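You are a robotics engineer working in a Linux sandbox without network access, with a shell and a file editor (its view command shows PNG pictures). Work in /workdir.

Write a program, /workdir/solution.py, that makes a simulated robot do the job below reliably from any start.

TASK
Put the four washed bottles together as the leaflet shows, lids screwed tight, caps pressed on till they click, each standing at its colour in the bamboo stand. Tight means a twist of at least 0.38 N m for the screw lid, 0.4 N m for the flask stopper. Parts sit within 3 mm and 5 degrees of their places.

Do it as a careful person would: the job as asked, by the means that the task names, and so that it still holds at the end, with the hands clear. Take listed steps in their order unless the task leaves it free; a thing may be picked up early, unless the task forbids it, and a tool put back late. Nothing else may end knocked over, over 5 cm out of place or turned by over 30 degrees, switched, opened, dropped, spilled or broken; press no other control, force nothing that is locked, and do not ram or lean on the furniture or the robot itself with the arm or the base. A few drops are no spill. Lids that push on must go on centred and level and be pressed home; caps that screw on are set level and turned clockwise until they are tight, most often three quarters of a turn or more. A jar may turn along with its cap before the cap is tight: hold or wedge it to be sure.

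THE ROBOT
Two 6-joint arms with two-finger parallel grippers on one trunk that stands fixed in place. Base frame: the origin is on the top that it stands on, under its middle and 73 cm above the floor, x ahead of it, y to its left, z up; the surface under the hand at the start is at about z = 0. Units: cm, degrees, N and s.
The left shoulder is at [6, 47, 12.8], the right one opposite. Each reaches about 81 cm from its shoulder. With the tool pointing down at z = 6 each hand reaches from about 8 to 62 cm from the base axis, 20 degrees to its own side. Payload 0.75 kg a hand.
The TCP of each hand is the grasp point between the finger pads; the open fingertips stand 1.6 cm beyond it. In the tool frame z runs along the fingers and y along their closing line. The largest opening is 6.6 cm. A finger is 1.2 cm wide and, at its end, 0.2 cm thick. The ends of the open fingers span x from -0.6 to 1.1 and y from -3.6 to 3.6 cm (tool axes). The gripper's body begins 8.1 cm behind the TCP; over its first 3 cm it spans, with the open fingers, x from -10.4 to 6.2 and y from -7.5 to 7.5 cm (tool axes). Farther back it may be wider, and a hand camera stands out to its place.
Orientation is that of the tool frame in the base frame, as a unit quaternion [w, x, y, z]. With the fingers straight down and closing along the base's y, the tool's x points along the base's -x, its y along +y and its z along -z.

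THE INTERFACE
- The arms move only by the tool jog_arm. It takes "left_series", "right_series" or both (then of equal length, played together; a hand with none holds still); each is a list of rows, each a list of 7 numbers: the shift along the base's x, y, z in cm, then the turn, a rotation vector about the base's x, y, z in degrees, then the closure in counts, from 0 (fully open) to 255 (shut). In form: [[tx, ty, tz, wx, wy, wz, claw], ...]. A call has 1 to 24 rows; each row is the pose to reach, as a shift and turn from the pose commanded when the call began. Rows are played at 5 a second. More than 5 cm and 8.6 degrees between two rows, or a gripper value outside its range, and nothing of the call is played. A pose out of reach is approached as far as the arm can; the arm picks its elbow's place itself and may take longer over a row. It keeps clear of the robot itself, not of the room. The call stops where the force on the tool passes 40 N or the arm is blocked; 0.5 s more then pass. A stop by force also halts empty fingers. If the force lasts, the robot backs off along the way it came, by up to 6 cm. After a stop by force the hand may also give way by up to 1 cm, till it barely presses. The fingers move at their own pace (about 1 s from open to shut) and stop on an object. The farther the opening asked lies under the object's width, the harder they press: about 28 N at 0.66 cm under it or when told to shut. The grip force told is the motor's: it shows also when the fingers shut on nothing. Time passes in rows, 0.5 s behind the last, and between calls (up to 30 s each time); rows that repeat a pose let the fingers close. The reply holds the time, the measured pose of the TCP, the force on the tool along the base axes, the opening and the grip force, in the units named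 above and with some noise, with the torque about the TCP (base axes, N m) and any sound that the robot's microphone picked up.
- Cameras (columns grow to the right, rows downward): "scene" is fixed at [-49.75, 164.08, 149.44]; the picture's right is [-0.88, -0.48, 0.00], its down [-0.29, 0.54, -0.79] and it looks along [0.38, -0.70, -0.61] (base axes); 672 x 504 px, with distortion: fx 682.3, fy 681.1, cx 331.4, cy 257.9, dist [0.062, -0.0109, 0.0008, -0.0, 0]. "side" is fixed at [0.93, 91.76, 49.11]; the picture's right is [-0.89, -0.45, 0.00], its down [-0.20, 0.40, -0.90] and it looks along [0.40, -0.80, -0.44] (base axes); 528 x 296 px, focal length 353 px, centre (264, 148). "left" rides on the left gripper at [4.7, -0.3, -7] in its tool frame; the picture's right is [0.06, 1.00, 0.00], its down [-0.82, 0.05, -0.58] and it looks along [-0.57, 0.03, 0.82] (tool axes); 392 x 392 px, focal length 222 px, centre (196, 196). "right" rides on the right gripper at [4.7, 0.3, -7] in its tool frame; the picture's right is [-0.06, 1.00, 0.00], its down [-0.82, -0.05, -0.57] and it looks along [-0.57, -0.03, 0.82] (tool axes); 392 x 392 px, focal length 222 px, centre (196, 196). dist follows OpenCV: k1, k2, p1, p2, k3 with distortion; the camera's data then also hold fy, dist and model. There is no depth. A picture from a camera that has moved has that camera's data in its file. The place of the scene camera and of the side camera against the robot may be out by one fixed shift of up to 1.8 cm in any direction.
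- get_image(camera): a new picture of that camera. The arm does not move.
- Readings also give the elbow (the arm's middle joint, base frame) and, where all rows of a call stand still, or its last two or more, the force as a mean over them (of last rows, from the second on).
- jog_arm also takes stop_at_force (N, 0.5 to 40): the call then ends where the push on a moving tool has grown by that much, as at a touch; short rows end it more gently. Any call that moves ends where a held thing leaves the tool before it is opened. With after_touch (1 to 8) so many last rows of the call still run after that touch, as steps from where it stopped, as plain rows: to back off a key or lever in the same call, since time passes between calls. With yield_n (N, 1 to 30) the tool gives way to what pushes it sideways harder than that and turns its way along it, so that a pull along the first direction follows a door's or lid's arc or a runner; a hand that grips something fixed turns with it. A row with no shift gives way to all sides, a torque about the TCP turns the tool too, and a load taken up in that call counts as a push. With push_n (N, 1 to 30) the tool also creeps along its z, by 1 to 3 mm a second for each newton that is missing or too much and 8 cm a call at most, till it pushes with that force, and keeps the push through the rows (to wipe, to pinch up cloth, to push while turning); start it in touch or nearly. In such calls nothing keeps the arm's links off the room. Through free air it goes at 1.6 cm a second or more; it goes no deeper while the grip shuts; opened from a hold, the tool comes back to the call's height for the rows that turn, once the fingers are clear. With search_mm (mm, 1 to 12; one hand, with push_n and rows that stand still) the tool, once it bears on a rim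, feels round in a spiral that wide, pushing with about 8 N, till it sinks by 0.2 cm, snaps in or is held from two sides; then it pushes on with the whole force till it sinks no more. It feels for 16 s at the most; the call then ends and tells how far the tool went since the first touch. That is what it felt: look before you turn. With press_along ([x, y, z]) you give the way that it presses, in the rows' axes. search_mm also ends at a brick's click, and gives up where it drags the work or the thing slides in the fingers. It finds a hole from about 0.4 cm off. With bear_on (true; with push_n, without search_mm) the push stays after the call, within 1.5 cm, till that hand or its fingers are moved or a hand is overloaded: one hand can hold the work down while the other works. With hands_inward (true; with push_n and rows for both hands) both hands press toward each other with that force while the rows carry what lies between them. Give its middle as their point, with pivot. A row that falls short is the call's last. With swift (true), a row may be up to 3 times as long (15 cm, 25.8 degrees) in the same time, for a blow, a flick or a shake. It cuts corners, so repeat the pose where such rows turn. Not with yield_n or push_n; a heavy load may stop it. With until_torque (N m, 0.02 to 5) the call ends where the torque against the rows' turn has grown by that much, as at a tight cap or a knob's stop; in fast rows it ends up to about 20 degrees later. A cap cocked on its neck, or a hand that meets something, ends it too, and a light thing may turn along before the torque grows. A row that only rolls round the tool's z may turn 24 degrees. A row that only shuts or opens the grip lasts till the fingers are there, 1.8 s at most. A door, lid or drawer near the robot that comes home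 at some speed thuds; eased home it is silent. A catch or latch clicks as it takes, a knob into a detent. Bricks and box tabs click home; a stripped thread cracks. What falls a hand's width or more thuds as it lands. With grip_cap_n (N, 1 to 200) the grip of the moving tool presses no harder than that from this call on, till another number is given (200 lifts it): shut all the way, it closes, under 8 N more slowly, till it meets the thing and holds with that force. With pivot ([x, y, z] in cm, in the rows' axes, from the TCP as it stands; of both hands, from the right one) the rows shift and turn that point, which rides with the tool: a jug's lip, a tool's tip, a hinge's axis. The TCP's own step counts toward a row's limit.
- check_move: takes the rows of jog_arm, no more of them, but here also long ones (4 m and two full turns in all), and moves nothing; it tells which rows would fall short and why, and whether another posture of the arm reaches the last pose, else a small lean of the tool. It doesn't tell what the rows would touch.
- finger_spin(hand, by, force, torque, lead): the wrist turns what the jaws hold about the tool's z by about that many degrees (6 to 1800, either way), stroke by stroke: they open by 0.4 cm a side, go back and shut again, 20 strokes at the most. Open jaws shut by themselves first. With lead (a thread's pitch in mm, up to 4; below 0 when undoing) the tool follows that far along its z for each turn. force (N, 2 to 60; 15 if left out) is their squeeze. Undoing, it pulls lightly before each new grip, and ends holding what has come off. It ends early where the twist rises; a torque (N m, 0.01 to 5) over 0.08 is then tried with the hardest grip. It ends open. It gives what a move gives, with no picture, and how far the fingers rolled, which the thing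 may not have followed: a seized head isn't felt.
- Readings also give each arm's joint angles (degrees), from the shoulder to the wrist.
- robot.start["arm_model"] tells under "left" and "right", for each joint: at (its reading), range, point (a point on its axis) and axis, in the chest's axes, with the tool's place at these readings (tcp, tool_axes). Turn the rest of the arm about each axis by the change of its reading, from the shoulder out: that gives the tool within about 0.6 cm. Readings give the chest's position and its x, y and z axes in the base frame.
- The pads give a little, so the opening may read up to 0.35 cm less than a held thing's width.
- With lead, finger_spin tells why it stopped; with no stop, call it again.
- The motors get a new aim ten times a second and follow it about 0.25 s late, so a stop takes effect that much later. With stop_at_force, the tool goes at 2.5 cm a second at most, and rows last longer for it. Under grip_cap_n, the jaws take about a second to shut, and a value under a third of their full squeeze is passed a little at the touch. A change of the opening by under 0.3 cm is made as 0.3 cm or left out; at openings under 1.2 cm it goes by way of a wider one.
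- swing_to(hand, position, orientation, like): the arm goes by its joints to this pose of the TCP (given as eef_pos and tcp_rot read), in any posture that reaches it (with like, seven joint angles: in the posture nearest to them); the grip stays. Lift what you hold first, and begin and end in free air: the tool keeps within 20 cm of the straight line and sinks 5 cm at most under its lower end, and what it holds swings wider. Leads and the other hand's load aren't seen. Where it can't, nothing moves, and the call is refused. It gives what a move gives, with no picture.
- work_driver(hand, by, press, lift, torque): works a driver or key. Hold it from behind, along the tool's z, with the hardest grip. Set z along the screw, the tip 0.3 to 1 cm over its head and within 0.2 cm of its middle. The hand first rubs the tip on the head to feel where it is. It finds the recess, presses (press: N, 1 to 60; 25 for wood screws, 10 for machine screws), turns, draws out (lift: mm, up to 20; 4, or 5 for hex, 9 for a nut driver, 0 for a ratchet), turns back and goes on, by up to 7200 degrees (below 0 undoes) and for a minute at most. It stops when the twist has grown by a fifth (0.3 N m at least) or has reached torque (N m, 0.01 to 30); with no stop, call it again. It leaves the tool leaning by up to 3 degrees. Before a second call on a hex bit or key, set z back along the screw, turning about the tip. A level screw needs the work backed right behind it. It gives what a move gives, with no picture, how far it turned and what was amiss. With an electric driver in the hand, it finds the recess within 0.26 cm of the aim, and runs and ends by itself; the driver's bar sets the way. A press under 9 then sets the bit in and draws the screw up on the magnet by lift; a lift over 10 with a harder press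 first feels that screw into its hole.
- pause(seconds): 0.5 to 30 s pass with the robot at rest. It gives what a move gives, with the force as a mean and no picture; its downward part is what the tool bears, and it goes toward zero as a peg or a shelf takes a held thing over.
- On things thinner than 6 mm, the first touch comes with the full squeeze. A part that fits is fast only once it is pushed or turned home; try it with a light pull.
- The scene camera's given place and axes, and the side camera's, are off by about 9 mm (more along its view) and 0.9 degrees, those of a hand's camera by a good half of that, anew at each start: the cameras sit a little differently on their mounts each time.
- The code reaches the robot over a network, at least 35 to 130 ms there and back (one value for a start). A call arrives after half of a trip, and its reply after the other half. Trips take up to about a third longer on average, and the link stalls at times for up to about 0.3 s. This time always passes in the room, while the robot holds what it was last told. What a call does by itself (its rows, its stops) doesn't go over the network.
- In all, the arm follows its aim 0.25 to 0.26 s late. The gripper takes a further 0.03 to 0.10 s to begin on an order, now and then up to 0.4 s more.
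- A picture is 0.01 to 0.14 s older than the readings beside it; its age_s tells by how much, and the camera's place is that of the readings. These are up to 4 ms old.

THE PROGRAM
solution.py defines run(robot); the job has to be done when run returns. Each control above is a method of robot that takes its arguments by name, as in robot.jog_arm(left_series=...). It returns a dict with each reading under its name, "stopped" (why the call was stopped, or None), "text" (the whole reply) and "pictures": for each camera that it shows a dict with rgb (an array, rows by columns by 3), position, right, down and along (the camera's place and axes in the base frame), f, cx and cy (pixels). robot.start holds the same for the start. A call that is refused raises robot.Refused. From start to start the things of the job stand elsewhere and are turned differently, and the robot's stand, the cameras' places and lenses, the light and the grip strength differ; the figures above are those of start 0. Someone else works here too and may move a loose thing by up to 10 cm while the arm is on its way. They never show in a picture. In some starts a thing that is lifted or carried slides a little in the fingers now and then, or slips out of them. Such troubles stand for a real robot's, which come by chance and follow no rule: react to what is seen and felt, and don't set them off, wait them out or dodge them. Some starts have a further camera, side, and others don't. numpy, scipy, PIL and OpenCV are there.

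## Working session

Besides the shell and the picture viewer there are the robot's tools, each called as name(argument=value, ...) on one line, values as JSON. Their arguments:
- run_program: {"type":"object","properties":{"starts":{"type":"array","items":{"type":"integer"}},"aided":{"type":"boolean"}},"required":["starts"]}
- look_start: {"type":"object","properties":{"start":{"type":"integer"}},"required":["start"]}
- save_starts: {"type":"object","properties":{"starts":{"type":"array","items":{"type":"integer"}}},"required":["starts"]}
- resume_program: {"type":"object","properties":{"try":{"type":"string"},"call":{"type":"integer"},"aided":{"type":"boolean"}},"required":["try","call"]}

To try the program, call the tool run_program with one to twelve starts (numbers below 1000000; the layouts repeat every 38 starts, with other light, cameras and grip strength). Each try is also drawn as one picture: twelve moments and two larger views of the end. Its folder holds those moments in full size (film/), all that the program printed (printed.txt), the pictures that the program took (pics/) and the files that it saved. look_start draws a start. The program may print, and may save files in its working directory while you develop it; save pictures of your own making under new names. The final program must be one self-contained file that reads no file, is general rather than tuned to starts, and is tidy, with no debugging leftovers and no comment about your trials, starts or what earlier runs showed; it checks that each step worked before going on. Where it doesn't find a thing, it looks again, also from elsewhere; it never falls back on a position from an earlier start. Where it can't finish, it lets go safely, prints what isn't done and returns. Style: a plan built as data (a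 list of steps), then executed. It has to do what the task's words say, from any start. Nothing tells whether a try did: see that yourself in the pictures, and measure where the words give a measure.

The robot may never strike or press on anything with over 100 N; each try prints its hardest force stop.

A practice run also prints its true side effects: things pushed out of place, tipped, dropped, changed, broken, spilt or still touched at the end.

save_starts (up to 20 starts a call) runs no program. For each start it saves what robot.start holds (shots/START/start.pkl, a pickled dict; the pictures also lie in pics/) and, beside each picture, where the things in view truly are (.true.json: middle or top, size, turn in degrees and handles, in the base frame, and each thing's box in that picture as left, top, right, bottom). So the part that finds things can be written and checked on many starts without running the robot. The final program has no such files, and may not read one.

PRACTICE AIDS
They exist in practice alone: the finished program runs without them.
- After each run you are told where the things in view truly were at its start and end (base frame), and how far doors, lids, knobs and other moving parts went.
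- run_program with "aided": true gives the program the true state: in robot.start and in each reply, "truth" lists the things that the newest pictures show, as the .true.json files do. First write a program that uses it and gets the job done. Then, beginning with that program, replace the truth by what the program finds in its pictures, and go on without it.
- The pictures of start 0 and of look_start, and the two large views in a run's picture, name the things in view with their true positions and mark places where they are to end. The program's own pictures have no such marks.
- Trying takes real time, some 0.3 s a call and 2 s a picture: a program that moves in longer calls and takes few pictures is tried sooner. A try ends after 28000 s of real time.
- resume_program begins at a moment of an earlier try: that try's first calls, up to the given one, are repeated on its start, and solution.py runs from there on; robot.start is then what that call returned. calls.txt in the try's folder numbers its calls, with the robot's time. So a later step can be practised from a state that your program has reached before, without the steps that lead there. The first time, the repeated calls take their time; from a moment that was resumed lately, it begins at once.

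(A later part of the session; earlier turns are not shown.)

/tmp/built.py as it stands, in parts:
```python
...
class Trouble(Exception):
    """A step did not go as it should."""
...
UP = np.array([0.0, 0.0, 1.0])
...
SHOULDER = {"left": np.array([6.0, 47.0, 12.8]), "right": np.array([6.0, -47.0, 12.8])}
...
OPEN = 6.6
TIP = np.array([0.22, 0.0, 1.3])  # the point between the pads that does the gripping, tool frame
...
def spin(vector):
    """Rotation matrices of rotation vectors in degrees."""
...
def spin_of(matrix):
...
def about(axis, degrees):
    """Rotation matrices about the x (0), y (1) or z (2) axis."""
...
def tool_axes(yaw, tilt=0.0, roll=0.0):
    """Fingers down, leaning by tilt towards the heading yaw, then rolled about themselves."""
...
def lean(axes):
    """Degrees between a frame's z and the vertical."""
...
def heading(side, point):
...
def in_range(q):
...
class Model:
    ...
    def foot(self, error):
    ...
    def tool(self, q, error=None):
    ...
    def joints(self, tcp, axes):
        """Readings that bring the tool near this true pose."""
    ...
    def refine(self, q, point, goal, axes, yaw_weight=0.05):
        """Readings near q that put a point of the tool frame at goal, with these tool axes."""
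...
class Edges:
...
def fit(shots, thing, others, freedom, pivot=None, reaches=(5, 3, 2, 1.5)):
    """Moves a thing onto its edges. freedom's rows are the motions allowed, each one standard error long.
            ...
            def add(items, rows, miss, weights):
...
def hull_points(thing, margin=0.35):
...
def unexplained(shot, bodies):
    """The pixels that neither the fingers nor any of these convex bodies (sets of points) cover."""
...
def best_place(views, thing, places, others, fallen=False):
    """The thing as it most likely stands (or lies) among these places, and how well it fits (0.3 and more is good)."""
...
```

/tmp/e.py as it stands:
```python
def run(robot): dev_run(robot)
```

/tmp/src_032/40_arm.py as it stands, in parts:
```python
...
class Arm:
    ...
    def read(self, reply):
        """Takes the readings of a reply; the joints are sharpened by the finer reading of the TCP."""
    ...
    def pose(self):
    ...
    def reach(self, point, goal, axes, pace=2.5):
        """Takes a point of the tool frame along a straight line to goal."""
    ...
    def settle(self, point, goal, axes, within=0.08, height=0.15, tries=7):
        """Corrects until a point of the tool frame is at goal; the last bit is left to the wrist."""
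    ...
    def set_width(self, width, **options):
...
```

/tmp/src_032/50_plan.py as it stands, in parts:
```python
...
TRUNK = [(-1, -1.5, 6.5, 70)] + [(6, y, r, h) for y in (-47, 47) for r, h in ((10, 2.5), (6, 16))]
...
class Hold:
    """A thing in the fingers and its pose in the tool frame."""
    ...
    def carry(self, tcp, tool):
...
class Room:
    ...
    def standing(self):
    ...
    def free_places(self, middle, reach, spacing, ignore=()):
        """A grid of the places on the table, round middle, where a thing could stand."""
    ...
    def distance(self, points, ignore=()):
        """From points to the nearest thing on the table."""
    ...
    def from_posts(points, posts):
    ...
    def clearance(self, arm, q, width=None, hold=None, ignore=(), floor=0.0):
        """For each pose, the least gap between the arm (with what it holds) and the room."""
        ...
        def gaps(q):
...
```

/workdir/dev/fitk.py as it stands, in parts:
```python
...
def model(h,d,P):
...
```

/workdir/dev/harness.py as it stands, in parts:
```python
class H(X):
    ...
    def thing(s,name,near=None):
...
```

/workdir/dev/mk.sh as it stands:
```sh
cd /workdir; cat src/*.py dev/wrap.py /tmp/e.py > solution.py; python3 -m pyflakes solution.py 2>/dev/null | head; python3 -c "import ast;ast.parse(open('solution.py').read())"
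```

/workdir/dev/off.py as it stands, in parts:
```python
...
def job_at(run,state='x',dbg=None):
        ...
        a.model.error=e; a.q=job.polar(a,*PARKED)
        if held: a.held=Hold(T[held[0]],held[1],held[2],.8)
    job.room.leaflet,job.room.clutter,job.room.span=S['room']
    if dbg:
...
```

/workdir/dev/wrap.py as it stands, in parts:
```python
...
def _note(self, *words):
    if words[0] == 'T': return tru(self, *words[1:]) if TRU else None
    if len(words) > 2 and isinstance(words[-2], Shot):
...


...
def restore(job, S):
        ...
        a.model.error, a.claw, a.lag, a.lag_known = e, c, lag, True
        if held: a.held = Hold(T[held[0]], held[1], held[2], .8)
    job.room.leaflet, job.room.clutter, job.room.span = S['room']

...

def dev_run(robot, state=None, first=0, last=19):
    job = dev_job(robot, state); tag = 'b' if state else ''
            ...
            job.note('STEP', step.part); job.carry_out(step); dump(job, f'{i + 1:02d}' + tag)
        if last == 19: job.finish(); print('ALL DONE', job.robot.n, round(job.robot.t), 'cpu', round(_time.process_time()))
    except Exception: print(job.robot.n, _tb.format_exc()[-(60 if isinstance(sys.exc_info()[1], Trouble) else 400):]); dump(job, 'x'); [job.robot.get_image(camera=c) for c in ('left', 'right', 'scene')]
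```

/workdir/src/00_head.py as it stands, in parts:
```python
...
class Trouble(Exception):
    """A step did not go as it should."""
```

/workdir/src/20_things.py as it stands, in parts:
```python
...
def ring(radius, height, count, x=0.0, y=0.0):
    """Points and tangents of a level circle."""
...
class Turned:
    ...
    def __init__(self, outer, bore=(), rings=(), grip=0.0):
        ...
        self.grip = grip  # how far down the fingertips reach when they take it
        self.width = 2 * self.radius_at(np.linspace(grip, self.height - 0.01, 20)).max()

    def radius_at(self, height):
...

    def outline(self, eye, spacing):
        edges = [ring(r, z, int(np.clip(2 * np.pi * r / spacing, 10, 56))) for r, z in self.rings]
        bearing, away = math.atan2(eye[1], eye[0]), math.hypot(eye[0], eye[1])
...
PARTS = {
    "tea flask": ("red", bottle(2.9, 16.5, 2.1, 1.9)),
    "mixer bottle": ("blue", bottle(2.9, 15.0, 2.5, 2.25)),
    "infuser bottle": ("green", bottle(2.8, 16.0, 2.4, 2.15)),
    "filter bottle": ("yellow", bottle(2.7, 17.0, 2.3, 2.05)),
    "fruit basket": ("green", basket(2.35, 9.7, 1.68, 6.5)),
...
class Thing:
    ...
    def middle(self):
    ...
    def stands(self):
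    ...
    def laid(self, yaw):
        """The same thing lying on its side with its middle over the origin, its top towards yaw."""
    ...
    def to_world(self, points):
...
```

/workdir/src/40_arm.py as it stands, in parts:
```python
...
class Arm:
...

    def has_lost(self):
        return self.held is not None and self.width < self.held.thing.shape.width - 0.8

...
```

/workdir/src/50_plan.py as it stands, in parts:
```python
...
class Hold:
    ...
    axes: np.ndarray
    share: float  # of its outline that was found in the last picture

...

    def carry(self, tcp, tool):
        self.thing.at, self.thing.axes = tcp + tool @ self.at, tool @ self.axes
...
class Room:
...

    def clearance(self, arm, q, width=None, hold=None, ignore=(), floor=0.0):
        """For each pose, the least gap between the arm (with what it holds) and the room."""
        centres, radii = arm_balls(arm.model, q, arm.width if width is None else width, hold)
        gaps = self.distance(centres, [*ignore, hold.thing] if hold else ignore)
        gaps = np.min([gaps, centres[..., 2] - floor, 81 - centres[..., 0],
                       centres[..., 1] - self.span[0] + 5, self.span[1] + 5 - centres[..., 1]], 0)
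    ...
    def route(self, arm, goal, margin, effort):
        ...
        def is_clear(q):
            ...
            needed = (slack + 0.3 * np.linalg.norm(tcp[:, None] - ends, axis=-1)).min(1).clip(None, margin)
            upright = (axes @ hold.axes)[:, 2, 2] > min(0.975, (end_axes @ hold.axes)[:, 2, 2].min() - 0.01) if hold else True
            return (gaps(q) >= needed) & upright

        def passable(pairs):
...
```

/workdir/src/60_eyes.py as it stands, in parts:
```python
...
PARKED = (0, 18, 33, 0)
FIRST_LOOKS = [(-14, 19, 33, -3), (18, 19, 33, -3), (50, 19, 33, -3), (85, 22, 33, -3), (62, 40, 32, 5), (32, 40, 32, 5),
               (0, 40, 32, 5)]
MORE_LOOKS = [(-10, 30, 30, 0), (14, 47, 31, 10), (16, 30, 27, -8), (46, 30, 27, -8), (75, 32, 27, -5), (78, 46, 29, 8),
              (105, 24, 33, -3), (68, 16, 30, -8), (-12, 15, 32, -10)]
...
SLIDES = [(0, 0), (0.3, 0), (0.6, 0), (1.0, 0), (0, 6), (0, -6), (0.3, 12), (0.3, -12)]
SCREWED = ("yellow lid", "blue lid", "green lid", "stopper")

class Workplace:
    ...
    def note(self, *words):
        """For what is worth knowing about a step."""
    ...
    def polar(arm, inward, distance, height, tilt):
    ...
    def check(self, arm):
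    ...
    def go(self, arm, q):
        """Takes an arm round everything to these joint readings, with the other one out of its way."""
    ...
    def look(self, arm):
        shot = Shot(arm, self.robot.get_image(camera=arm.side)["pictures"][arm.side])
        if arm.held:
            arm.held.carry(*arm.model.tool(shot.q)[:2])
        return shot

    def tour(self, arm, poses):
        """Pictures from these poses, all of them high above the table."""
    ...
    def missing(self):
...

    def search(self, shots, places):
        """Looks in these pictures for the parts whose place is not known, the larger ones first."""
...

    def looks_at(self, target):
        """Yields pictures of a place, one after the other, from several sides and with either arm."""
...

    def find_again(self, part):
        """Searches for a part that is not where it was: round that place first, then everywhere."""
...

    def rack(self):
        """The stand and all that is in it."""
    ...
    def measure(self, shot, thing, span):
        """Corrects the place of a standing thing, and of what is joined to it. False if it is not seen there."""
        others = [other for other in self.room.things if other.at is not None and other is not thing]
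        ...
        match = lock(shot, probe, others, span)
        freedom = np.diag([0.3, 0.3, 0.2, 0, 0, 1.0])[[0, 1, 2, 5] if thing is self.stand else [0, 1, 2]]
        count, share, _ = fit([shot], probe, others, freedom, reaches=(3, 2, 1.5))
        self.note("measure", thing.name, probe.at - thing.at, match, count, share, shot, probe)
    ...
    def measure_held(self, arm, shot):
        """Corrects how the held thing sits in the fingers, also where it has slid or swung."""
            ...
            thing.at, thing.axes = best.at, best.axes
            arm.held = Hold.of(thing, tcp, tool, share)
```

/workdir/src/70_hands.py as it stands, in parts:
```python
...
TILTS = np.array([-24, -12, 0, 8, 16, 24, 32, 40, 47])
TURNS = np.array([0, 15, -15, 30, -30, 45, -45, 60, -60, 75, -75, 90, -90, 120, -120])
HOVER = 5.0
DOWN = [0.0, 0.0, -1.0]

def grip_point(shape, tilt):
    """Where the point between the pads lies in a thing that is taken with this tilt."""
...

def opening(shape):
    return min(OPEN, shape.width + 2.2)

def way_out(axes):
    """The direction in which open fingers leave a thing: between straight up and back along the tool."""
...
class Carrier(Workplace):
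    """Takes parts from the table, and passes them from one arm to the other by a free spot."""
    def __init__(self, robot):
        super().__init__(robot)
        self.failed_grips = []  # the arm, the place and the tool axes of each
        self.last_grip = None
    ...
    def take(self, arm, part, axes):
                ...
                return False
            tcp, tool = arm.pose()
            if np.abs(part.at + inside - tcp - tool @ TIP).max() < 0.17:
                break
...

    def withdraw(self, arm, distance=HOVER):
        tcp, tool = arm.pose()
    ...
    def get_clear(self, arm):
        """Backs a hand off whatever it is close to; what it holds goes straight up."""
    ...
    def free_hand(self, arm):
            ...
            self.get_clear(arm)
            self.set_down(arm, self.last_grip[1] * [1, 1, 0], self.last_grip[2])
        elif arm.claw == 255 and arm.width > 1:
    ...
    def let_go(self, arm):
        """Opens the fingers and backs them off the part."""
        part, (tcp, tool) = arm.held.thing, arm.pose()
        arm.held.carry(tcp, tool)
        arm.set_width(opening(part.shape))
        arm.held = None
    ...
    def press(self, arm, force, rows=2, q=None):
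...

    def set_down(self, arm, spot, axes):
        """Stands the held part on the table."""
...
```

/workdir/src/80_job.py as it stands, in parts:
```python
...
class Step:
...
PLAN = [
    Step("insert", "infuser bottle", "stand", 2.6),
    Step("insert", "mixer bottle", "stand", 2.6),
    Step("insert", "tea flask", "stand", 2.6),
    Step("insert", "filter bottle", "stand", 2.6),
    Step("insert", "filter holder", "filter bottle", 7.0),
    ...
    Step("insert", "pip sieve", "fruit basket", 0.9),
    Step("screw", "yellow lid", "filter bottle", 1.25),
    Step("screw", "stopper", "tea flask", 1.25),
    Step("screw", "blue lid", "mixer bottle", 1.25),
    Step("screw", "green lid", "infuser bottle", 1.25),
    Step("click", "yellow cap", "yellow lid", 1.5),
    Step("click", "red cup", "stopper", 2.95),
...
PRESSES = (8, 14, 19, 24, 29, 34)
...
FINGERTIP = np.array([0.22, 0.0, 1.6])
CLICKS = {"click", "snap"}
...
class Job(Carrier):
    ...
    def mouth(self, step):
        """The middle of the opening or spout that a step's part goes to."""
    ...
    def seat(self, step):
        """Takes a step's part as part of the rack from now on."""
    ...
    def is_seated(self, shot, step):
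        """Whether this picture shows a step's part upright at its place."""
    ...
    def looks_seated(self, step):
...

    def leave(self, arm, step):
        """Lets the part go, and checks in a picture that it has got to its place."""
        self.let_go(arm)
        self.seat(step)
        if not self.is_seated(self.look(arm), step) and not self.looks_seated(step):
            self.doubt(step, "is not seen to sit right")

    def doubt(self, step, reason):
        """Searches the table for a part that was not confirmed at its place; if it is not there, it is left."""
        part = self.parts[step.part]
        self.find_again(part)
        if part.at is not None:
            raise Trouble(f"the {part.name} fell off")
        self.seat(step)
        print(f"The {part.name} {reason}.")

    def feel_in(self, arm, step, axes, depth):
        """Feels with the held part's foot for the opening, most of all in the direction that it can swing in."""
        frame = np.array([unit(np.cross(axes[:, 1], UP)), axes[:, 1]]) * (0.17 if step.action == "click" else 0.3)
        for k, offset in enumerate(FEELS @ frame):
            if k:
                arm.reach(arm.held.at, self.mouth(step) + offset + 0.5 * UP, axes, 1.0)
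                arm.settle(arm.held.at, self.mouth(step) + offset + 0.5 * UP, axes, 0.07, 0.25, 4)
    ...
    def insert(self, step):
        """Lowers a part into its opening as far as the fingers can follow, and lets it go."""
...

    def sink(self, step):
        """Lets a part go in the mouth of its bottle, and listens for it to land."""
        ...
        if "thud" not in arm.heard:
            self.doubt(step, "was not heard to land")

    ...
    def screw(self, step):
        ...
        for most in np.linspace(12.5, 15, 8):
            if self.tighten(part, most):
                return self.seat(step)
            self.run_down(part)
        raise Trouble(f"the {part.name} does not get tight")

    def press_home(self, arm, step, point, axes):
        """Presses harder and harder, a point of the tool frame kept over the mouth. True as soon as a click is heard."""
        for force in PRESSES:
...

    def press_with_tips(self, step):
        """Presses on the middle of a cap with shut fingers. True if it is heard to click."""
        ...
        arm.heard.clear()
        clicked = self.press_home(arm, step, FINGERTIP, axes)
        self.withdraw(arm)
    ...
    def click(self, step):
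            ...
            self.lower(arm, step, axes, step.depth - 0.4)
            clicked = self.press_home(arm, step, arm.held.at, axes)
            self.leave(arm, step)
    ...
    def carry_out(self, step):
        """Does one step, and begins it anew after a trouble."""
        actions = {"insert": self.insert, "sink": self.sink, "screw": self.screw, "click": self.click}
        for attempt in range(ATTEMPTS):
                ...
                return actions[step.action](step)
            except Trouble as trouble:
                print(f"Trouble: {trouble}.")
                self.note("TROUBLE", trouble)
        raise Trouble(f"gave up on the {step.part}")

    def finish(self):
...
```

View /tmp/m.png

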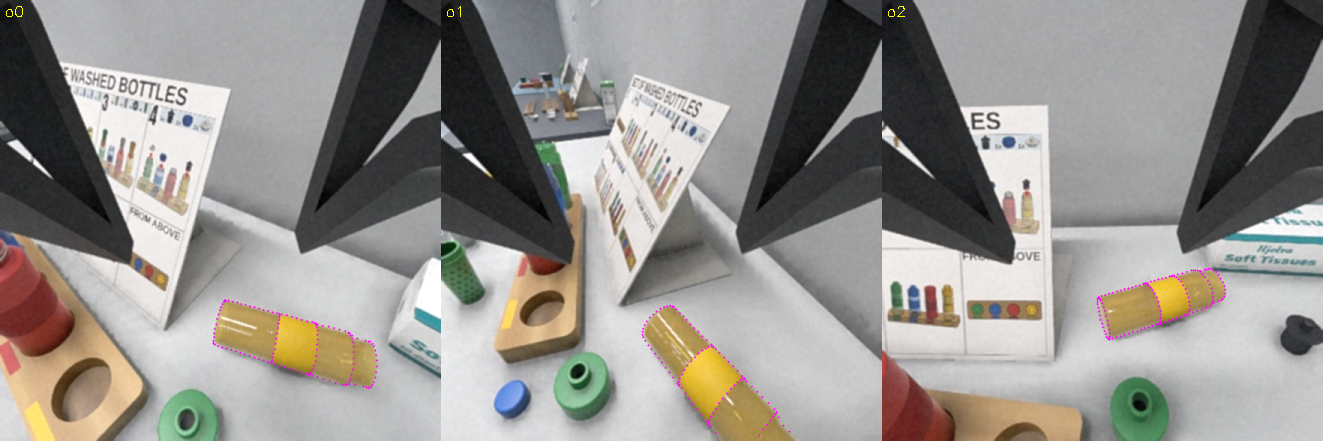

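```bash
cd /workdir; python3 - <<'E'
def sub(f,a,b):
    s=open(f).read(); assert s.count(a)==1,(f,a,s.count(a)); open(f,'w').write(s.replace(a,b))
def between(f,a,b,new):
    s=open(f).read(); i=s.index(a); j=s.index(b,i) if b else len(s); open(f,'w').write(s[:i]+new+s[j:])
f='src/20_things.py'
sub(f,'''        self.width = 2 * self.radius_at(np.linspace(grip, self.height - 0.01, 20)).max()
''','''        self.width = self.width_at(grip + 0.4)
''')
sub(f,'''    def outline(self, eye, spacing):
        edges = [ring(r, z, int''','''    def width_at(self, height):
        """What the fingers meet when the middle of their pads is at this height."""
        return 2 * self.radius_at(np.linspace(height - 0.5, height + 0.6, 20)).max()

    def outline(self, eye, spacing):
        edges = [ring(r, z, int''')
sub('src/40_arm.py',"self.width < self.held.thing.shape.width - 0.8","self.width < self.held.width - 0.8")
f='src/50_plan.py'
between(f,"    share: float  # of its outline","    def carry(self",'''    width: float
    share: float = 0.85  # of its outline that was found in the last picture

    @classmethod
    def of(cls, thing, tcp, tool, *rest):
        return cls(thing, (thing.at - tcp) @ tool, tool.T @ thing.axes, *rest)

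    def upright(self, tool, axis=UP):
        """The tool axes nearest to these with which the thing is upright, or points along another axis."""
        return spin(np.degrees(np.cross(tool @ self.axes[:, 2], axis))) @ tool

''')
sub(f,'''ignore=(), floor=0.0):
        """For each pose, the least gap between the arm (with what it holds) and the room."""''','''ignore=(), low=False):
        """For each pose, the least gap between the arm (with what it holds) and the room.

        With low, the fingertips and what they hold may come down to the table.
        """''')
sub(f,"centres[..., 2] - floor, 81","centres[..., 2] + 1.5 * low * (radii < 1), 81")
sub(f,'''        if arm.held:
            tools = arm.held.upright(arm.held.upright(tools))
        else:
            tools[kind > 0.7] = tool_axes(heading(side, points), rng.uniform(0, 40, count))[kind > 0.7]
''','''        if not arm.held:
            tools[kind > 0.7] = tool_axes(heading(side, points), rng.uniform(0, 40, count))[kind > 0.7]
        elif arm.held.thing.stands():
            tools = arm.held.upright(arm.held.upright(tools))
''')
sub(f,'''            upright = (axes @ hold.axes)[:, 2, 2] > min(0.975, (end_axes @ hold.axes)[:, 2, 2].min() - 0.01) if hold else True
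            return (gaps(q) >= needed) & upright
''','''            if hold:
                needed[(axes @ hold.axes)[:, 2, 2] < min(0.975, 1.5 * (end_axes @ hold.axes)[:, 2, 2].min() - 0.51)] = np.inf
            return gaps(q) >= needed
''')
f='src/60_eyes.py'
between(f,"    def search(self, shots, places)","    def looks_at",'''    def search(self, shots, places, fallen=False):
        """Looks in these pictures for the parts whose place is not known, the larger ones first.

        With fallen, they may also lie on their sides.
        """
        waiting = self.missing()
        bodies = self.room.bodies() if waiting else []
        views = [(shot, unexplained(shot, bodies)) for shot in shots if waiting]
        while waiting:
            part, others = waiting[0], self.room.standing()
            found, quality = best_place(views, part, places, others)
            for rival in waiting[1:] if quality > FOUND else ():
                if rival.colour == part.colour:
                    there, fits = best_place(views, rival, places[np.linalg.norm(places - found.at, axis=1) < 2.5], others)
                    if fits > quality + 0.03:
                        part, found, quality = rival, there, fits
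            if fallen:
                there, fits = best_place(views, part, places, others, fallen)
                if fits > max(quality + 0.1, FOUND + 0.05):
                    found, quality = there, fits
            self.note("search", part.name, found and found.at, found and found.axes[:, 2], quality)
            waiting.remove(part)
            if quality > FOUND:
                part.at, part.axes = found.at, found.axes
                views = [(shot, mask & unexplained(shot, [hull_points(part)])) for shot, mask in views]
                places = places[np.linalg.norm(places - part.at, axis=1) > part.shape.radius + 1.5]
                self.room.span = min(self.room.span[0], part.at[1] - 6), max(self.room.span[1], part.at[1] + 6)

    def search_table(self, poses, fallen=False):
        for arm in self.arms:
            if self.missing():
                self.go(arm, self.polar(arm, *PARKED))
                shots = self.tour(arm, [self.polar(arm, *pose) for pose in poses])
                self.search(shots, self.room.free_places([36, 0], 85, 1.0), fallen)

''')
between(f,"    def find_again(self","    def rack(self",'''    def find_again(self, part, everywhere=True):
        """Searches for a part that is not where it was: round that place first, then all over the table."""
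        near, shots = None if part.at is None else part.middle() * [1, 1, 0], []
        part.at = part.base = None
        for shot in () if near is None else self.looks_at(near + 3 * UP):
            shots.append(shot)
            self.search(shots, self.room.free_places(near, 20, 0.7), fallen=True)
            if part.at is not None:
                return
        for poses in (FIRST_LOOKS, MORE_LOOKS) if everywhere else ():
            self.search_table(poses, fallen=True)

''')
sub(f,'''SCREWED = (''','''FOUND = 0.27  # the least fit with which a part counts as found
SCREWED = (''')
sub(f,'''[[0, 1, 2, 5] if thing is self.stand else [0, 1, 2]]
        count, share, _ = fit([shot], probe, others, freedom, reaches=(3, 2, 1.5))''','''[[0, 1, 2] if thing is not self.stand and thing.stands() else [0, 1, 2, 5]]
        count, share, _ = fit([shot], probe, others, freedom, probe.middle(), (3, 2, 1.5))''')
sub(f,"arm.held = Hold.of(thing, tcp, tool, share)","arm.held = Hold.of(thing, tcp, tool, arm.held.width, share)")
sub(f,'"""Corrects the place of a standing thing, and','"""Corrects the place of a thing, and')

f='src/70_hands.py'
sub(f,'''def opening(shape):
    return min(OPEN, shape.width + 2.2)''','''def opening(width):
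    return min(OPEN, width + 2.2)''')
between(f,"        self.failed_grips = []","    def withdraw(self",'''        self.failed_grips = []  # the arm, the part as it stood and the tool axes of each
        self.last_grip = None

    def pose_costs(self, arm, tips, axes, width, rise, ignore, hold=None):
        """How awkward each of these tool poses is, with the way out of it and a rise from it; infinite if it is not free."""
        tcp = tips - axes @ TIP
        lifts = [0 * axes[:, 2], HOVER / 2 * way_out(axes), HOVER * way_out(axes), rise * UP]
        q = np.array([arm.model.joints(tcp + lift, axes) for lift in lifts])
        good = in_range(q).all(0) & (np.abs(q - q[0]).max((0, 2)) < 60) & (q[..., 2] > 30).all(0)
        costs = np.full(len(axes), np.inf)
        if good.any():
            q = q[:, good]
            gap = self.room.clearance(arm, q.reshape(-1, 6), opening(width), hold, ignore, low=True).reshape(4, -1).min(0)
            costs[good] = (np.abs(q[0, :, 3]) / 40 + np.maximum(55 - q[..., 2].min(0), 0) / 7
                           + np.maximum(20 - np.abs(q[..., 4]).min(0), 0) / 10
                           + np.maximum(2 - gap, 0) ** 2 + np.where(gap < 0.2, np.inf, 0))
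        for tried_by, part, tried in self.failed_grips:
            near = (tried_by is arm) & (np.linalg.norm(tips - part.middle(), axis=-1) < 3 + part.shape.height / 2)
            costs += 8 * near * (np.linalg.norm(spin_of(axes @ tried.T), axis=1) < 20)
        return costs

    def grips(self, arm, part, foot, rise, ignore=()):
        """For each tilt, the cost and the axes of the best tool pose for a part that stands at foot."""
        tilt, turn = (grid.ravel() for grid in np.meshgrid(TILTS, TURNS, indexing="ij"))
        axes = tool_axes(heading(arm.side, foot) + turn, tilt)
        costs = self.pose_costs(arm, foot + grip_point(part.shape, tilt), axes, part.shape.width, rise, [part, *ignore])
        costs += np.abs(tilt - 8) / 14 + np.abs(turn) / 70
        best = costs.reshape(len(TILTS), -1).argmin(1) + np.arange(len(TILTS)) * len(TURNS)
        return costs[best], axes[best]

    def carry_plan(self, part, foot, rise, ignore):
        """How to get a part to foot: an arm, its axes at the part and at the end, and a spot if it ends only halfway."""
        takes = [self.grips(arm, part, part.at, 3) for arm in self.arms]
        leaves = [self.grips(arm, part, foot, rise, ignore) for arm in self.arms]
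        costs = np.array([take[0] + leave[0] for take, leave in zip(takes, leaves)])
        k, tilt = np.unravel_index(costs.argmin(), costs.shape)
        best = costs.min(), self.arms[k], takes[k][1][tilt], leaves[k][1][tilt], None
        for cost, spot in self.spots(part, self.arms, 52) if best[0] > 9 else ():
            between = [self.grips(arm, part, spot, 3) for arm in self.arms]
            costs = np.array([take[0] + stop[0] for take, stop in zip(takes, between)])
            cost += 3 + costs.min() + min((stop[0] + leave[0]).min() for stop, leave in zip(between, leaves))
            if cost < best[0]:
                k, tilt = np.unravel_index(costs.argmin(), costs.shape)
                best = cost, self.arms[k], takes[k][1][tilt], between[k][1][tilt], spot
        self.note("plan", part.name, best[0], best[1].side, lean(best[2]), best[4])
        if best[0] == np.inf:
            raise Trouble(f"the {part.name} cannot be reached")
        return best[1:]

    def spots(self, part, arms, reach):
        """Free spots on the table, with a cost, about within reach of these arms, where a part may be set down."""
        shoulders = np.array([SHOULDER[arm.side][:2] for arm in arms])
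        places = self.room.free_places([24, shoulders[:, 1].mean() / 2], 26, 1.0, [part])
        places = places[(places[:, 1] > self.room.span[0] + 6) & (places[:, 1] < self.room.span[1] - 6)]
        away = cdist(places[:, :2], shoulders).max(1)
        room = np.minimum(self.room.distance(places + UP, [part]), self.room.from_posts(places, TRUNK) - 2) - part.shape.radius
        costs = np.maximum(4.5 - room, 0) ** 2 / 2 + (np.maximum(away - reach, 0) + np.maximum(30 - away, 0)) / 6
        costs[room < 1.3] = np.inf
        spots = []
        while len(spots) < 7 and costs.min() < np.inf:
            spots.append((costs.min(), places[costs.argmin()]))
            costs[np.linalg.norm(places - spots[-1][1], axis=1) < 4.5] = np.inf
        return spots

    def righting_plan(self, part):
        """How to stand up a part that lies: an arm, a point on its axis, the tool axes there, and both at a free spot.

        Where no grip allows that, the part is laid down at the spot, within easier reach.
        """
        best, turns = (np.inf,), np.arange(0, 360, 20)
        lengthwise = math.degrees(math.atan2(part.axes[1, 2], part.axes[0, 2]))
        axes = tool_axes(lengthwise + np.array([[0], [180]]), np.arange(-60, 61, 12)).reshape(-1, 3, 3)
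        postures = [(0, replace(part, at=np.zeros(3), axes=about(2, turn))) for turn in turns]
        postures += [(15, part.laid(turn)) for turn in turns]
        for arm in self.arms:
            rests = [(cost + extra, replace(posture, at=posture.at + spot))
                     for cost, spot in self.spots(part, [arm], 42) for extra, posture in postures]
            for share in WAISTS if rests else ():
                inside = share * part.shape.height * UP
                tip, width = part.to_world(inside), part.shape.width_at(inside[2])
                takes = self.pose_costs(arm, tip, axes, width, 3, [part]) + 6 * (1 + axes[:, 2, 2]) + 6 * abs(share - WAISTS[0])
                for k in np.flatnonzero(takes < best[0]):
                    hold = Hold.of(part, tip - axes[k] @ TIP, axes[k], width)
                    ends = np.array([rest.axes for _, rest in rests]) @ hold.axes.T
                    costs = self.pose_costs(arm, np.array([rest.to_world(inside) for _, rest in rests]), ends, width, 3, [], hold)
                    costs += takes[k] + 6 * (1 + ends[:, 2, 2]) + [cost for cost, _ in rests]
                    if costs.min() < best[0]:
                        best = costs.min(), arm, inside, axes[k], rests[costs.argmin()][1], ends[costs.argmin()]
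        if best[0] == np.inf:
            raise Trouble(f"the {part.name} lies where it cannot be taken")
        self.note("righting", part.name, best[0], best[1].side, best[2], best[3][:, 2], best[4].at, best[4].axes[:, 2], best[5][:, 2])
        return best[1:]

    def joints_for(self, arm, point, goal, axes):
        return arm.model.refine(arm.model.joints(goal - axes @ point, axes), point, goal, axes)

    def take(self, arm, part, inside, axes):
        """Grips a part on the table at a point of its axis, and lifts it. False if it was not where it was thought to be."""
        width, out = part.shape.width_at(inside[2]), way_out(axes)
        self.last_grip = arm, replace(part), axes
        self.get_clear(arm)
        if abs(arm.width - opening(width)) > 0.3:
            arm.set_width(opening(width))
        self.go(arm, self.joints_for(arm, TIP, part.to_world(inside) + HOVER * out, axes))
        if not self.measure(self.look(arm), part, 1.4):
            self.find_again(part)
            return False
        before = part.to_world(inside) + (min(part.shape.height - inside[2] + 0.9, 3) if part.stands() else 3.5) * out
        arm.reach(TIP, before, axes)
        arm.settle(TIP, before, axes, 0.2, 0.4, 3)
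        arm.reach(TIP, part.to_world(inside), axes, 1.2)
        for _ in range(3):
            self.check(arm)
            arm.settle(TIP, part.to_world(inside), axes, 0.12, 0.12, 4)
            if not self.measure(self.look(arm), part, 0.5):
                self.withdraw(arm)
                self.find_again(part)
                return False
            miss = np.abs(part.to_world(inside) - arm.point(TIP)).max()
            if miss < 0.17:
                break
        if miss > 0.35:
            self.failed_grips.append(self.last_grip)
            self.withdraw(arm)
            return False
        arm.set_width(0)
        self.note("gripped", part.name, arm.width, width, (part.to_world(inside) - arm.point(TIP)) @ axes)
        if abs(arm.width - width + 0.1) > 0.7:
            self.failed_grips.append(self.last_grip)
            raise Trouble(f"the fingers missed the {part.name}")
        arm.held = Hold.of(part, *arm.pose(), width)
        arm.held.at[1] -= (arm.held.at + arm.held.axes @ inside)[1]
        arm.reach(TIP, arm.point(TIP) + 3 * UP, axes, 1.5)
        self.check(arm)
        self.measure_held(arm, self.look(arm))
        return True

''')
sub(f,"self.set_down(arm, self.last_grip[1] * [1, 1, 0], self.last_grip[2])","self.set_down(arm, *self.last_grip[1:])")
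sub(f,"arm.set_width(opening(part.shape))","arm.set_width(opening(arm.held.width))")
sub(f,'''        part, (tcp, tool) = arm.held.thing, arm.pose()
        arm.held.carry(tcp, tool)''','''        tcp, tool = arm.pose()
        arm.held.carry(tcp, tool)''')
between(f,"    def set_down(self",None,'''    def set_down(self, arm, rest, axes):
        """Puts the held part on the table, in the place and posture of rest."""
        part, axis = arm.held.thing, rest.axes[:, 2]
        self.go(arm, self.joints_for(arm, arm.held.at, rest.at + 3 * UP, arm.held.upright(axes, axis)))
        self.measure_held(arm, self.look(arm))
        arm.reach(arm.held.at, rest.at + 0.3 * UP, arm.held.upright(axes, axis), 1.2)
        self.press(arm, 2)
        self.note("set down", part.name, part.at, lean(part.axes))
        self.let_go(arm)
        part.at, part.axes = np.r_[part.at[:2], rest.at[2]], rest.axes
        found = self.measure(self.look(arm), part, 1.0)
        self.get_clear(arm)
        if not found:
            self.find_again(part)

    def fetch(self, part, foot, rise, ignore):
        """Gets a part into the hand that can put it at foot. Returns that arm and its axes there."""
        for _ in range(8):
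            if part.at is None:
                raise Trouble(f"the {part.name} was not found")
            if part.stands():
                arm, taking, leaving, spot = self.carry_plan(part, foot, rise, ignore)
                inside, rest = grip_point(part.shape, lean(taking)), None if spot is None else replace(part, at=spot)
            else:
                arm, inside, taking, rest, leaving = self.righting_plan(part)
            if self.take(arm, part, inside, taking):
                if rest is None:
                    return arm, leaving
                self.set_down(arm, rest, leaving)
        raise Trouble(f"the {part.name} could not be taken")
''')
sub(f,"HOVER = 5.0\n","WAISTS = (0.58, 0.74, 0.42)  # where along its length a part that lies is gripped\nHOVER = 5.0\n")
sub('src/40_arm.py','''    def has_lost(self):''','''    def point(self, local):
        """Where a point of the tool frame is now."""
        tcp, axes = self.pose()
        return tcp + axes @ local

    def has_lost(self):''')

f='src/80_job.py'
between(f,"    def leave(self","    def feel_in",'''    def leave(self, arm, step):
        """Lets the part go, and checks in a picture that it has got to its place."""
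        self.let_go(arm)
        self.seat(step)
        if not self.is_seated(self.look(arm), step):
            self.confirm(step)

    def confirm(self, step):
        """Looks at a step's part from several sides, and searches the table for it if it is not seen at its place."""
        if not self.looks_seated(step):
            self.doubt(step, "is not seen to sit right", everywhere=True)

    def doubt(self, step, reason, everywhere):
        """Searches the table for a part that was not confirmed at its place; if it is not there, it is left."""
        part = self.parts[step.part]
        self.find_again(part, everywhere)
        if part.at is not None:
            raise Trouble(f"the {part.name} fell off")
        self.seat(step)
        print(f"The {part.name} {reason}.")

''')
sub(f,'self.doubt(step, "was not heard to land")','self.doubt(step, "was not heard to land", everywhere=False)')
between(f,"    def press_home(self","    def press_with_tips",'''    def press_home(self, arm, step, point, axes, forces):
        """Presses harder and harder, a point of the tool frame kept over the mouth. True as soon as a click is heard."""
        for force in forces:
            self.press(arm, force, 4, arm.model.refine(arm.q, point, np.r_[self.mouth(step)[:2], arm.point(point)[2]], axes))
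            self.note("press", step.part, force, arm.point(point) - self.mouth(step), arm.force)
            if arm.heard & CLICKS or arm.point(point)[2] < self.mouth(step)[2] - step.depth - 0.3:
                break
        self.press(arm, 2, 4)
        return bool(arm.heard & CLICKS)

''')
sub(f,"self.press_home(arm, step, FINGERTIP, axes)","self.press_home(arm, step, FINGERTIP, axes, PRESSES)")
sub(f,"self.press_home(arm, step, arm.held.at, axes)","self.press_home(arm, step, arm.held.at, axes, PRESSES[:4])")
sub('dev/wrap.py',"Hold(T[held[0]], held[1], held[2], .8)","Hold(T[held[0]], held[1], held[2], T[held[0]].shape.width)")
E
sed -i 's/Hold(T\[held\[0\]\],held\[1\],held\[2\],.8)/Hold(T[held[0]],held[1],held[2],T[held[0]].shape.width)/; s/a.held=Hold(T\[D\[.held.\]\[0\]\],\*D\[.held.\]\[1:\])/a.held=Hold(T[D["held"][0]],*D["held"][1:3],T[D["held"][0]].shape.width,D["held"][3])/' dev/off.py
cat > /tmp/t1.py <<'E'
import sys; sys.path.insert(0,'/workdir/dev')
from off import *
print({n:round(s.width,2) for n,(c,s) in PARTS.items()})
job=job_at('032_start9','03'); part=job.parts['filter bottle']; job.note=lambda *w: print(*w)
for yaw in range(-72,288,45):
    l=part.laid(yaw); part.at,part.axes=l.at+[56.8,-18.3,0],l.axes; t=time.time()
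    try: job.righting_plan(part)
    except Trouble as e: print(yaw,e)
print(time.time()-t)
E
python3 /tmp/t1.py
```

```text
{'tea flask': np.float64(4.2), 'mixer bottle': np.float64(5.0), 'infuser bottle': np.float64(4.8), 'filter bottle': np.float64(4.6), 'fruit basket': np.float64(4.7), 'filter holder': np.float64(4.5), 'blue lid': np.float64(5.8), 'green lid': np.float64(5.6), 'yellow lid': np.float64(5.4), 'red cup': np.float64(5.8), 'strainer': np.float64(4.9), 'blue cap': np.float64(3.1), 'green cap': np.float64(3.1), 'yellow cap': np.float64(3.1), 'stopper': np.float64(5.0), 'carbon filter': np.float64(1.2), 'tea basket': np.float64(4.1), 'pip sieve': np.float64(1.2), 'wire ball': np.float64(3.67)}
righting filter bottle 6.800850238175343 right [ 0.00  0.00  9.86] [-0.23  0.71 -0.67] [ 36.00 -44.50   0.00] [ 0.00  0.00  1.00] [-0.67 -0.00 -0.74]
righting filter bottle 12.674290915256787 right [ 0.00  0.00  9.86] [ 0.19 -0.09 -0.98] [ 46.00 -44.50   0.00] [ 0.00  0.00  1.00] [ 0.92 -0.33  0.21]
righting filter bottle 11.082845973155084 right [ 0.00  0.00  9.86] [ 0.20  0.06 -0.98] [ 46.00 -44.50   0.00] [ 0.00  0.00  1.00] [ 0.92 -0.33  0.21]
righting filter bottle 11.574849743793173 right [ 0.00  0.00  9.86] [ 0.09  0.19 -0.98] [ 46.00 -44.50   0.00] [ 0.00  0.00  1.00] [ 0.92 -0.33  0.21]
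righting filter bottle 19.288711426052238 right [ 0.00  0.00  9.86] [-0.13  0.39 -0.91] [ 54.50 -44.50   2.74] [-1.00  0.00  0.00] [-0.41  0.00 -0.91]
righting filter bottle 5.3330412127586175 right [ 0.00  0.00  9.86] [ 0.36 -0.18 -0.91] [ 46.00 -44.50   0.00] [ 0.00  0.00  1.00] [ 0.91  0.00 -0.41]
righting filter bottle 4.920674173408779 right [ 0.00  0.00  9.86] [ 0.56  0.18 -0.81] [ 36.00 -44.50   0.00] [ 0.00  0.00  1.00] [-0.62 -0.52 -0.59]
righting filter bottle 5.173156461552826 right [ 0.00  0.00  9.86] [ 0.18  0.36 -0.91] [ 46.00 -44.50   0.00] [ 0.00  0.00  1.00] [ 0.91  0.00 -0.41]
2.384192943572998
```

```bash
cd /workdir; python3 - <<'E'
def sub(f,a,b):
    s=open(f).read(); assert s.count(a)==1,(f,a,s.count(a)); open(f,'w').write(s.replace(a,b))
f='src/80_job.py'
sub(f,'''    Step("screw", "yellow lid", "filter bottle", 1.25),
    Step("screw", "stopper", "tea flask", 1.25),
    Step("screw", "blue lid", "mixer bottle", 1.25),
    Step("screw", "green lid", "infuser bottle", 1.25),
''','''    Step("recheck", "strainer", "mixer bottle", 1.4),
    Step("screw", "blue lid", "mixer bottle", 1.25),
    Step("recheck", "pip sieve", "fruit basket", 0.9),
    Step("screw", "green lid", "infuser bottle", 1.25),
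    Step("recheck", "tea basket", "tea flask", 6.0),
    Step("screw", "stopper", "tea flask", 1.25),
    Step("recheck", "carbon filter", "filter holder", 3.6),
    Step("screw", "yellow lid", "filter bottle", 1.25),
''')
sub(f,'''    def sink(self, step):''','''    def recheck(self, step):
        """Looks whether a part that was put in earlier is still there, and puts it in again if it has come off."""
        if self.parts[step.part].base:
            self.confirm(step)
        self.insert(step)

    def sink(self, step):''')
sub(f,'''{"insert": self.insert, "sink": self.sink, "screw": self.screw, "click": self.click}''','''{"insert": self.insert, "sink": self.sink, "recheck": self.recheck, "screw": self.screw, "click": self.click}''')
sub(f,'''            if self.tighten(part, most):
                return self.seat(step)
            self.run_down(part)
        raise Trouble(f"the {part.name} does not get tight")
''','''            if self.tighten(part, most):
                break
            self.run_down(part)
        else:
            print(f"The {part.name} was not felt to get tight.")
        self.seat(step)
''')
sub(f,'''            except Trouble as trouble:
                print(f"Trouble: {trouble}.")
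                self.note("TROUBLE", trouble)''','''            except FAULTS as trouble:
                print(f"Trouble: {trouble}.")
                self.note("TROUBLE", trouble)''')
sub(f,'''            except Trouble as trouble:
                print(f"Trouble: {trouble}.")


def run''','''            except FAULTS as trouble:
                print(f"Trouble: {trouble}.")


def run''')
sub(f,'''    except Trouble as trouble:
        print(f"Stopping''','''    except FAULTS as trouble:
        print(f"Stopping''')
sub('src/00_head.py','''    """A step did not go as it should."""
''','''    """A step did not go as it should."""


FAULTS = (Trouble, ValueError)  # a fit or a pose that has no solution raises ValueError
''')
sub('dev/wrap.py',"first=0, last=19):","first=0, last=99):")
sub('dev/wrap.py',"if last == 19:","if last == 99:")
sub('dev/wrap.py',"    if words[0] == 'T': return","    if words[0] == 'TROUBLE' and not isinstance(words[1], Trouble): print(_tb.format_exc()[-500:])\n    if words[0] == 'T': return")
E
cat > /tmp/t1.py <<'E'
import sys; sys.path.insert(0,'/workdir/dev')
from off import *
for s in (0,1,2,3,4,5,6,8,10):
  out=[]; job=job_at(f'032_start{s}','11')
  for step in [p for p in PLAN if p.action=='screw']:
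    job.seat(replace(step,depth=.8)); part=job.parts[step.part]
    hinge = np.cross(UP, -np.sign(job.stand.axes[0, 1]) * job.stand.axes[:, 1])
    for L,w in ((160,0*hinge),(70,13*hinge)):
        arm,st=job.best_stroke(part,L,w); t=lean(st[0]); q=arm.model.joints(part.at+grip_point(part.shape,t)-st@TIP,st)
        out.append(f"{arm.side[0]}{t:2.0f} {10*len(st)-10:3d} {job.room.clearance(arm,q,OPEN,ignore=job.stacked_with(part)).min():.1f}")
    job.seat(step)
  print(s,' | '.join(out))
E
python3 /tmp/t1.py
echo "def run(robot): dev_run(robot,'/workdir/runs/032_start9/state_03.pkl',first=3,last=4)" > /tmp/e.py; sh dev/mk.sh
```

```text
0 l24  80 0.7 | l24  70 0.7 | r 8 100 1.3 | r 4  70 1.2 | l12 140 0.8 | l 8  70 1.5 | l 0 160 1.4 | l 0  70 1.4
1 l 0 130 1.3 | l 0  70 1.3 | l 4 130 1.2 | l 0  70 1.5 | l 0 150 1.0 | l 0  70 1.3 | l28 120 1.3 | l20  70 1.4
2 l 0 130 1.2 | l 0  70 1.4 | l 0 120 1.2 | l 0  70 1.2 | r20  70 1.0 | r20  70 1.0 | r 0 160 1.4 | r 0  70 1.9
3 l20  80 1.3 | l16  70 1.4 | r 4 130 1.1 | r 0  70 1.7 | l 0 130 1.1 | l 0  70 1.3 | l 0 160 1.4 | l 0  70 1.4
4 l 4 100 1.3 | l 4  70 1.3 | l 0 120 1.2 | l 0  70 1.3 | r24 100 0.7 | r20  60 1.2 | r 0 160 1.5 | r 0  70 1.7
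5 l 0 130 1.2 | l 0  70 1.5 | l 0 120 1.3 | l 0  70 1.3 | l24 120 0.7 | r16  70 1.3 | r 0 160 1.4 | r 0  70 1.9
6 l 0 140 1.1 | l 0  70 1.6 | l 0 120 1.3 | l 0  70 1.3 | l12 160 0.8 | l 4  70 1.2 | l28 100 1.3 | l24  70 1.4
8 l 0 140 1.1 | l 0  70 1.5 | l 0 120 1.2 | l 0  70 1.2 | l 8 140 0.9 | l 8  70 1.4 | l32 100 1.2 | l24  70 1.4
10 l 0 140 1.1 | l 0  70 1.5 | l 0 120 1.2 | l 0  70 1.2 | l 0 130 1.2 | l 0  70 1.4 | l24 100 1.4 | l20  70 1.4
```

resume_program(try="032_start9", call=152, aided=true)

```text
start 9: the program ran to its end; ended at 277 s after 53 calls; force stops 0; side effects: none; picture: runs/033_start9/film.png
truly, at the start (base frame, cm): bamboo bottle stand middle [41.2, 11.0, 1.7], turned -97.0 degrees; infuser bottle middle [51.5, 50.2, 8.0], turned 120.0 degrees; fruit basket middle [28.6, 6.9, 4.9], turned -118.0 degrees; pip sieve middle [18.0, 6.7, 1.3], turned -54.0 degrees; mixer bottle middle [52.8, -23.4, 7.5], turned 21.0 degrees; wire mixing ball middle [18.2, 26.5, 1.8], turned 0.0 degrees; strainer middle [36.3, -22.8, 1.3], turned -150.0 degrees; tea flask middle [67.4, 54.7, 8.3], turned 152.0 degrees; tea basket middle [24.7, 21.8, 3.6], turned -157.0 degrees; filter bottle middle [53.8, -9.1, 8.5], turned 99.0 degrees; filter holder middle [69.3, 43.4, 4.1], turned 74.0 degrees; carbon filter middle [51.4, -33.6, 2.6], turned -68.0 degrees; screw lid middle [43.9, -13.2, 2.3], turned 4.0 degrees; spout cap middle [31.3, 38.3, 1.0], turned -79.0 degrees; screw lid middle [42.0, 36.9, 2.2], turned -116.0 degrees; spout cap middle [36.4, -11.6, 1.0], turned -64.0 degrees
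truly, at the end (base frame, cm): bamboo bottle stand middle [41.2, 11.0, 1.7], turned -97.0 degrees; infuser bottle middle [43.1, 24.5, 8.8], turned 86.0 degrees; fruit basket middle [28.6, 6.9, 4.9], turned -118.0 degrees; pip sieve middle [18.0, 6.7, 1.3], turned -54.0 degrees; mixer bottle middle [41.9, 15.6, 8.3], turned 96.0 degrees; wire mixing ball middle [18.2, 26.5, 1.8], turned 0.0 degrees; strainer middle [36.3, -22.8, 1.3], turned -150.0 degrees; tea flask middle [41.0, 6.5, 9.1], turned 96.0 degrees; tea basket middle [24.7, 21.8, 3.6], turned -157.0 degrees; filter bottle middle [39.8, -2.5, 9.3], turned 38.0 degrees; filter holder middle [69.3, 43.4, 4.1], turned 74.0 degrees; carbon filter middle [51.4, -33.6, 2.6], turned -68.0 degrees; screw lid middle [43.9, -13.2, 2.3], turned 4.0 degrees; spout cap middle [31.3, 38.3, 1.0], turned -79.0 degrees; screw lid middle [42.0, 36.9, 2.2], turned -116.0 degrees; spout cap middle [36.4, -11.6, 1.0], turned -64.0 degrees
```

```bash
cd /workdir/runs/033_start9; cut -c1-175 notes.txt; ls dbg | grep jpg | tr '\n' ' '
```

```text
 141  207.2 STEP filter bottle
 141  207.2 plan filter bottle 3.48 right 32.00 None
 143  211.2 measure filter bottle [-0.51 -0.19 -0.01] 0.09 24.27 0.21 
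 145  213.0 search filter bottle [54.23 -10.26 2.74] [0.30 -0.95 0.00] 0.46
 145  213.0 righting filter bottle 6.66 right [0.00 0.00 9.86] [-0.22 0.71 -0.67] [36.00 -44.50 0.00] [0.00 0.00 1.00] [-0.67 -0.00 -0.74]
 147  218.9 measure filter bottle [0.04 0.22 0.04] 0.46 85.02 0.63 | true [-0.27 0.25 -0.08] tilt 90 yaw 17.0
 151  222.5 measure filter bottle [0.02 0.05 0.01] 0.24 14.70 0.33 | true [-0.28 0.21 -0.09] tilt 90 yaw 17.0
 154  228.1 search filter bottle [54.28 -10.26 2.74] [0.29 -0.96 0.00] 0.38
 154  228.1 righting filter bottle 6.45 right [0.00 0.00 9.86] [-0.22 0.71 -0.67] [36.00 -44.50 0.00] [0.00 0.00 1.00] [-0.67 0.00 -0.74]
 156  233.5 measure filter bottle [0.01 0.14 0.04] 0.51 91.59 0.68 | true [-0.25 0.35 -0.08] tilt 90 yaw 17.0
 159  236.2 measure filter bottle [0.01 -0.01 0.03] 0.25 26.98 0.61 | true [-0.26 0.36 -0.11] tilt 90 yaw 17.0
 160  237.9 gripped filter bottle 5.24 5.48 [-0.09 -0.02 -0.08]
 162  239.3 held filter bottle [-0.05 0.04 -0.08] [-0.00 -0.35 0.00] 0.66 | true [-0.12 0.36 -0.11] tilt 90 yaw 17.0
 164  244.4 held filter bottle [0.04 -0.00 0.03] [0.00 0.18 0.00] 0.62 | true [-0.18 0.24 0.04] tilt 0 yaw -9.0
 166  247.3 set down filter bottle [36.11 -44.50 0.27] 0.38
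 169  249.9 measure filter bottle [-0.11 -0.08 -0.03] 0.57 110.69 0.81 | true [-0.10 0.38 0.03] tilt 0 yaw -10.0
 170  251.5 plan filter bottle 2.34 right 24.00 None
 172  254.6 measure filter bottle [0.11 0.02 -0.05] 0.48 103.07 0.72 | true [-0.21 0.36 0.09] tilt 0 yaw -10.0
 175  257.2 measure filter bottle [-0.00 -0.00 0.07] 0.41 104.89 0.58 | true [-0.21 0.36 0.02] tilt 0 yaw -10.0
 176  259.0 gripped filter bottle 4.48 4.60 [-0.07 -0.01 -0.18]
 178  260.4 held filter bottle [-0.12 -0.02 -0.03] [0.06 -0.38 -0.03] 0.60 | true [-0.24 0.24 0.02] tilt 0 yaw -10.0
 180  264.4 held filter bottle [0.00 -0.00 -0.02] [0.02 -0.02 -0.01] 0.59 | true [-0.42 0.24 -0.06] tilt 0 yaw 38.0
 180  264.4 measure stand [0.05 -0.10 0.02] 0.67 89.27 0.99 | true [-0.53 0.26 -0.02] tilt 0 yaw -97.0
 186  269.6 held filter bottle [0.01 -0.02 -0.01] [0.07 0.09 -0.03] 0.53 | true [-0.44 0.21 -0.09] tilt 0 yaw 38.0
 186  269.6 measure stand [-0.00 -0.06 0.04] 0.79 74.33 0.99 | true [-0.53 0.32 -0.06] tilt 0 yaw -97.0
 189  272.8 lower filter bottle [0.00 0.03 -0.15] [5.70 7.80 0.80]
 190  274.2 lower filter bottle [0.01 0.01 0.07] [0.00 0.30 1.60]
 193  276.8 measure stand [0.00 0.04 -0.04] 0.79 60.24 0.99 | true [-0.53 0.28 -0.02] tilt 0 yaw -97.0
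 193  276.8 inspect filter bottle [-0.11 -0.06 0.00] 0.16 0.43 87.44 0.66 | true [-0.47 0.26 -0.02] tilt 0 yaw 38.0
== state 04b call 193 cpu 7
0143_measure.jpg 0147_measure.jpg 0151_measure.jpg 0156_measure.jpg 0159_measure.jpg 0162_held.jpg 0164_held.jpg 0169_measure.jpg 0172_measure.jpg 0175_measure.jpg 0178_held.jpg 0180_held.jpg 0180_measure.jpg 0186_held.jpg 0186_measure.jpg 0193_inspect.jpg 0193_measure.jpg 
```

```bash
cd /workdir; python3 - <<'E'
def sub(f,a,b):
    s=open(f).read(); assert s.count(a)==1,(f,a,s.count(a)); open(f,'w').write(s.replace(a,b))
sub('src/70_hands.py',"if not self.measure(self.look(arm), part, 0.5):","if not self.measure(self.look(arm), part, 0.5) and part.stands():")
sub('src/80_job.py','''    Step("recheck", "strainer", "mixer bottle", 1.4),
    Step("screw", "blue lid", "mixer bottle", 1.25),
    Step("recheck", "pip sieve", "fruit basket", 0.9),
    Step("screw", "green lid", "infuser bottle", 1.25),
    Step("recheck", "tea basket", "tea flask", 6.0),
    Step("screw", "stopper", "tea flask", 1.25),
    Step("recheck", "carbon filter", "filter holder", 3.6),
    Step("screw", "yellow lid", "filter bottle", 1.25),
''','''    Step("recheck", "carbon filter", "filter holder", 3.6),
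    Step("screw", "yellow lid", "filter bottle", 1.25),
    Step("recheck", "tea basket", "tea flask", 6.0),
    Step("screw", "stopper", "tea flask", 1.25),
    Step("recheck", "strainer", "mixer bottle", 1.4),
    Step("screw", "blue lid", "mixer bottle", 1.25),
    Step("recheck", "pip sieve", "fruit basket", 0.9),
    Step("screw", "green lid", "infuser bottle", 1.25),
''')
E
cat > dev/e_drop.py <<'E'
def run(robot):
    orig = Carrier.take; done = set(); rng = np.random.default_rng(int(abs(robot.start['left_eef_pos'][0] * 100)))
    names = list(rng.choice(['infuser bottle', 'mixer bottle', 'tea flask', 'filter bottle'], 2, False)) + list(rng.choice(['filter holder', 'tea basket', 'fruit basket', 'carbon filter'], 2, False))
    def take(self, arm, part, inside, axes):
        ok = orig(self, arm, part, inside, axes)
        if ok and part.name in names and part.name not in done:
            done.add(part.name); tool = arm.pose()[1]; self.note('DROP', part.name)
            arm.reach(TIP, arm.point(TIP) + 1 * UP, spin((28 if lean(tool) < 15 else -28) * tool[:, 1] * -1) @ tool); arm.set_width(OPEN); self.withdraw(arm); arm.set_width(0); self.check(arm)
        return ok
    Carrier.take = take
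    dev_run(robot, last=9)
E
cp dev/e_drop.py /tmp/e.py; sh dev/mk.sh
```

```text
(no output)
```

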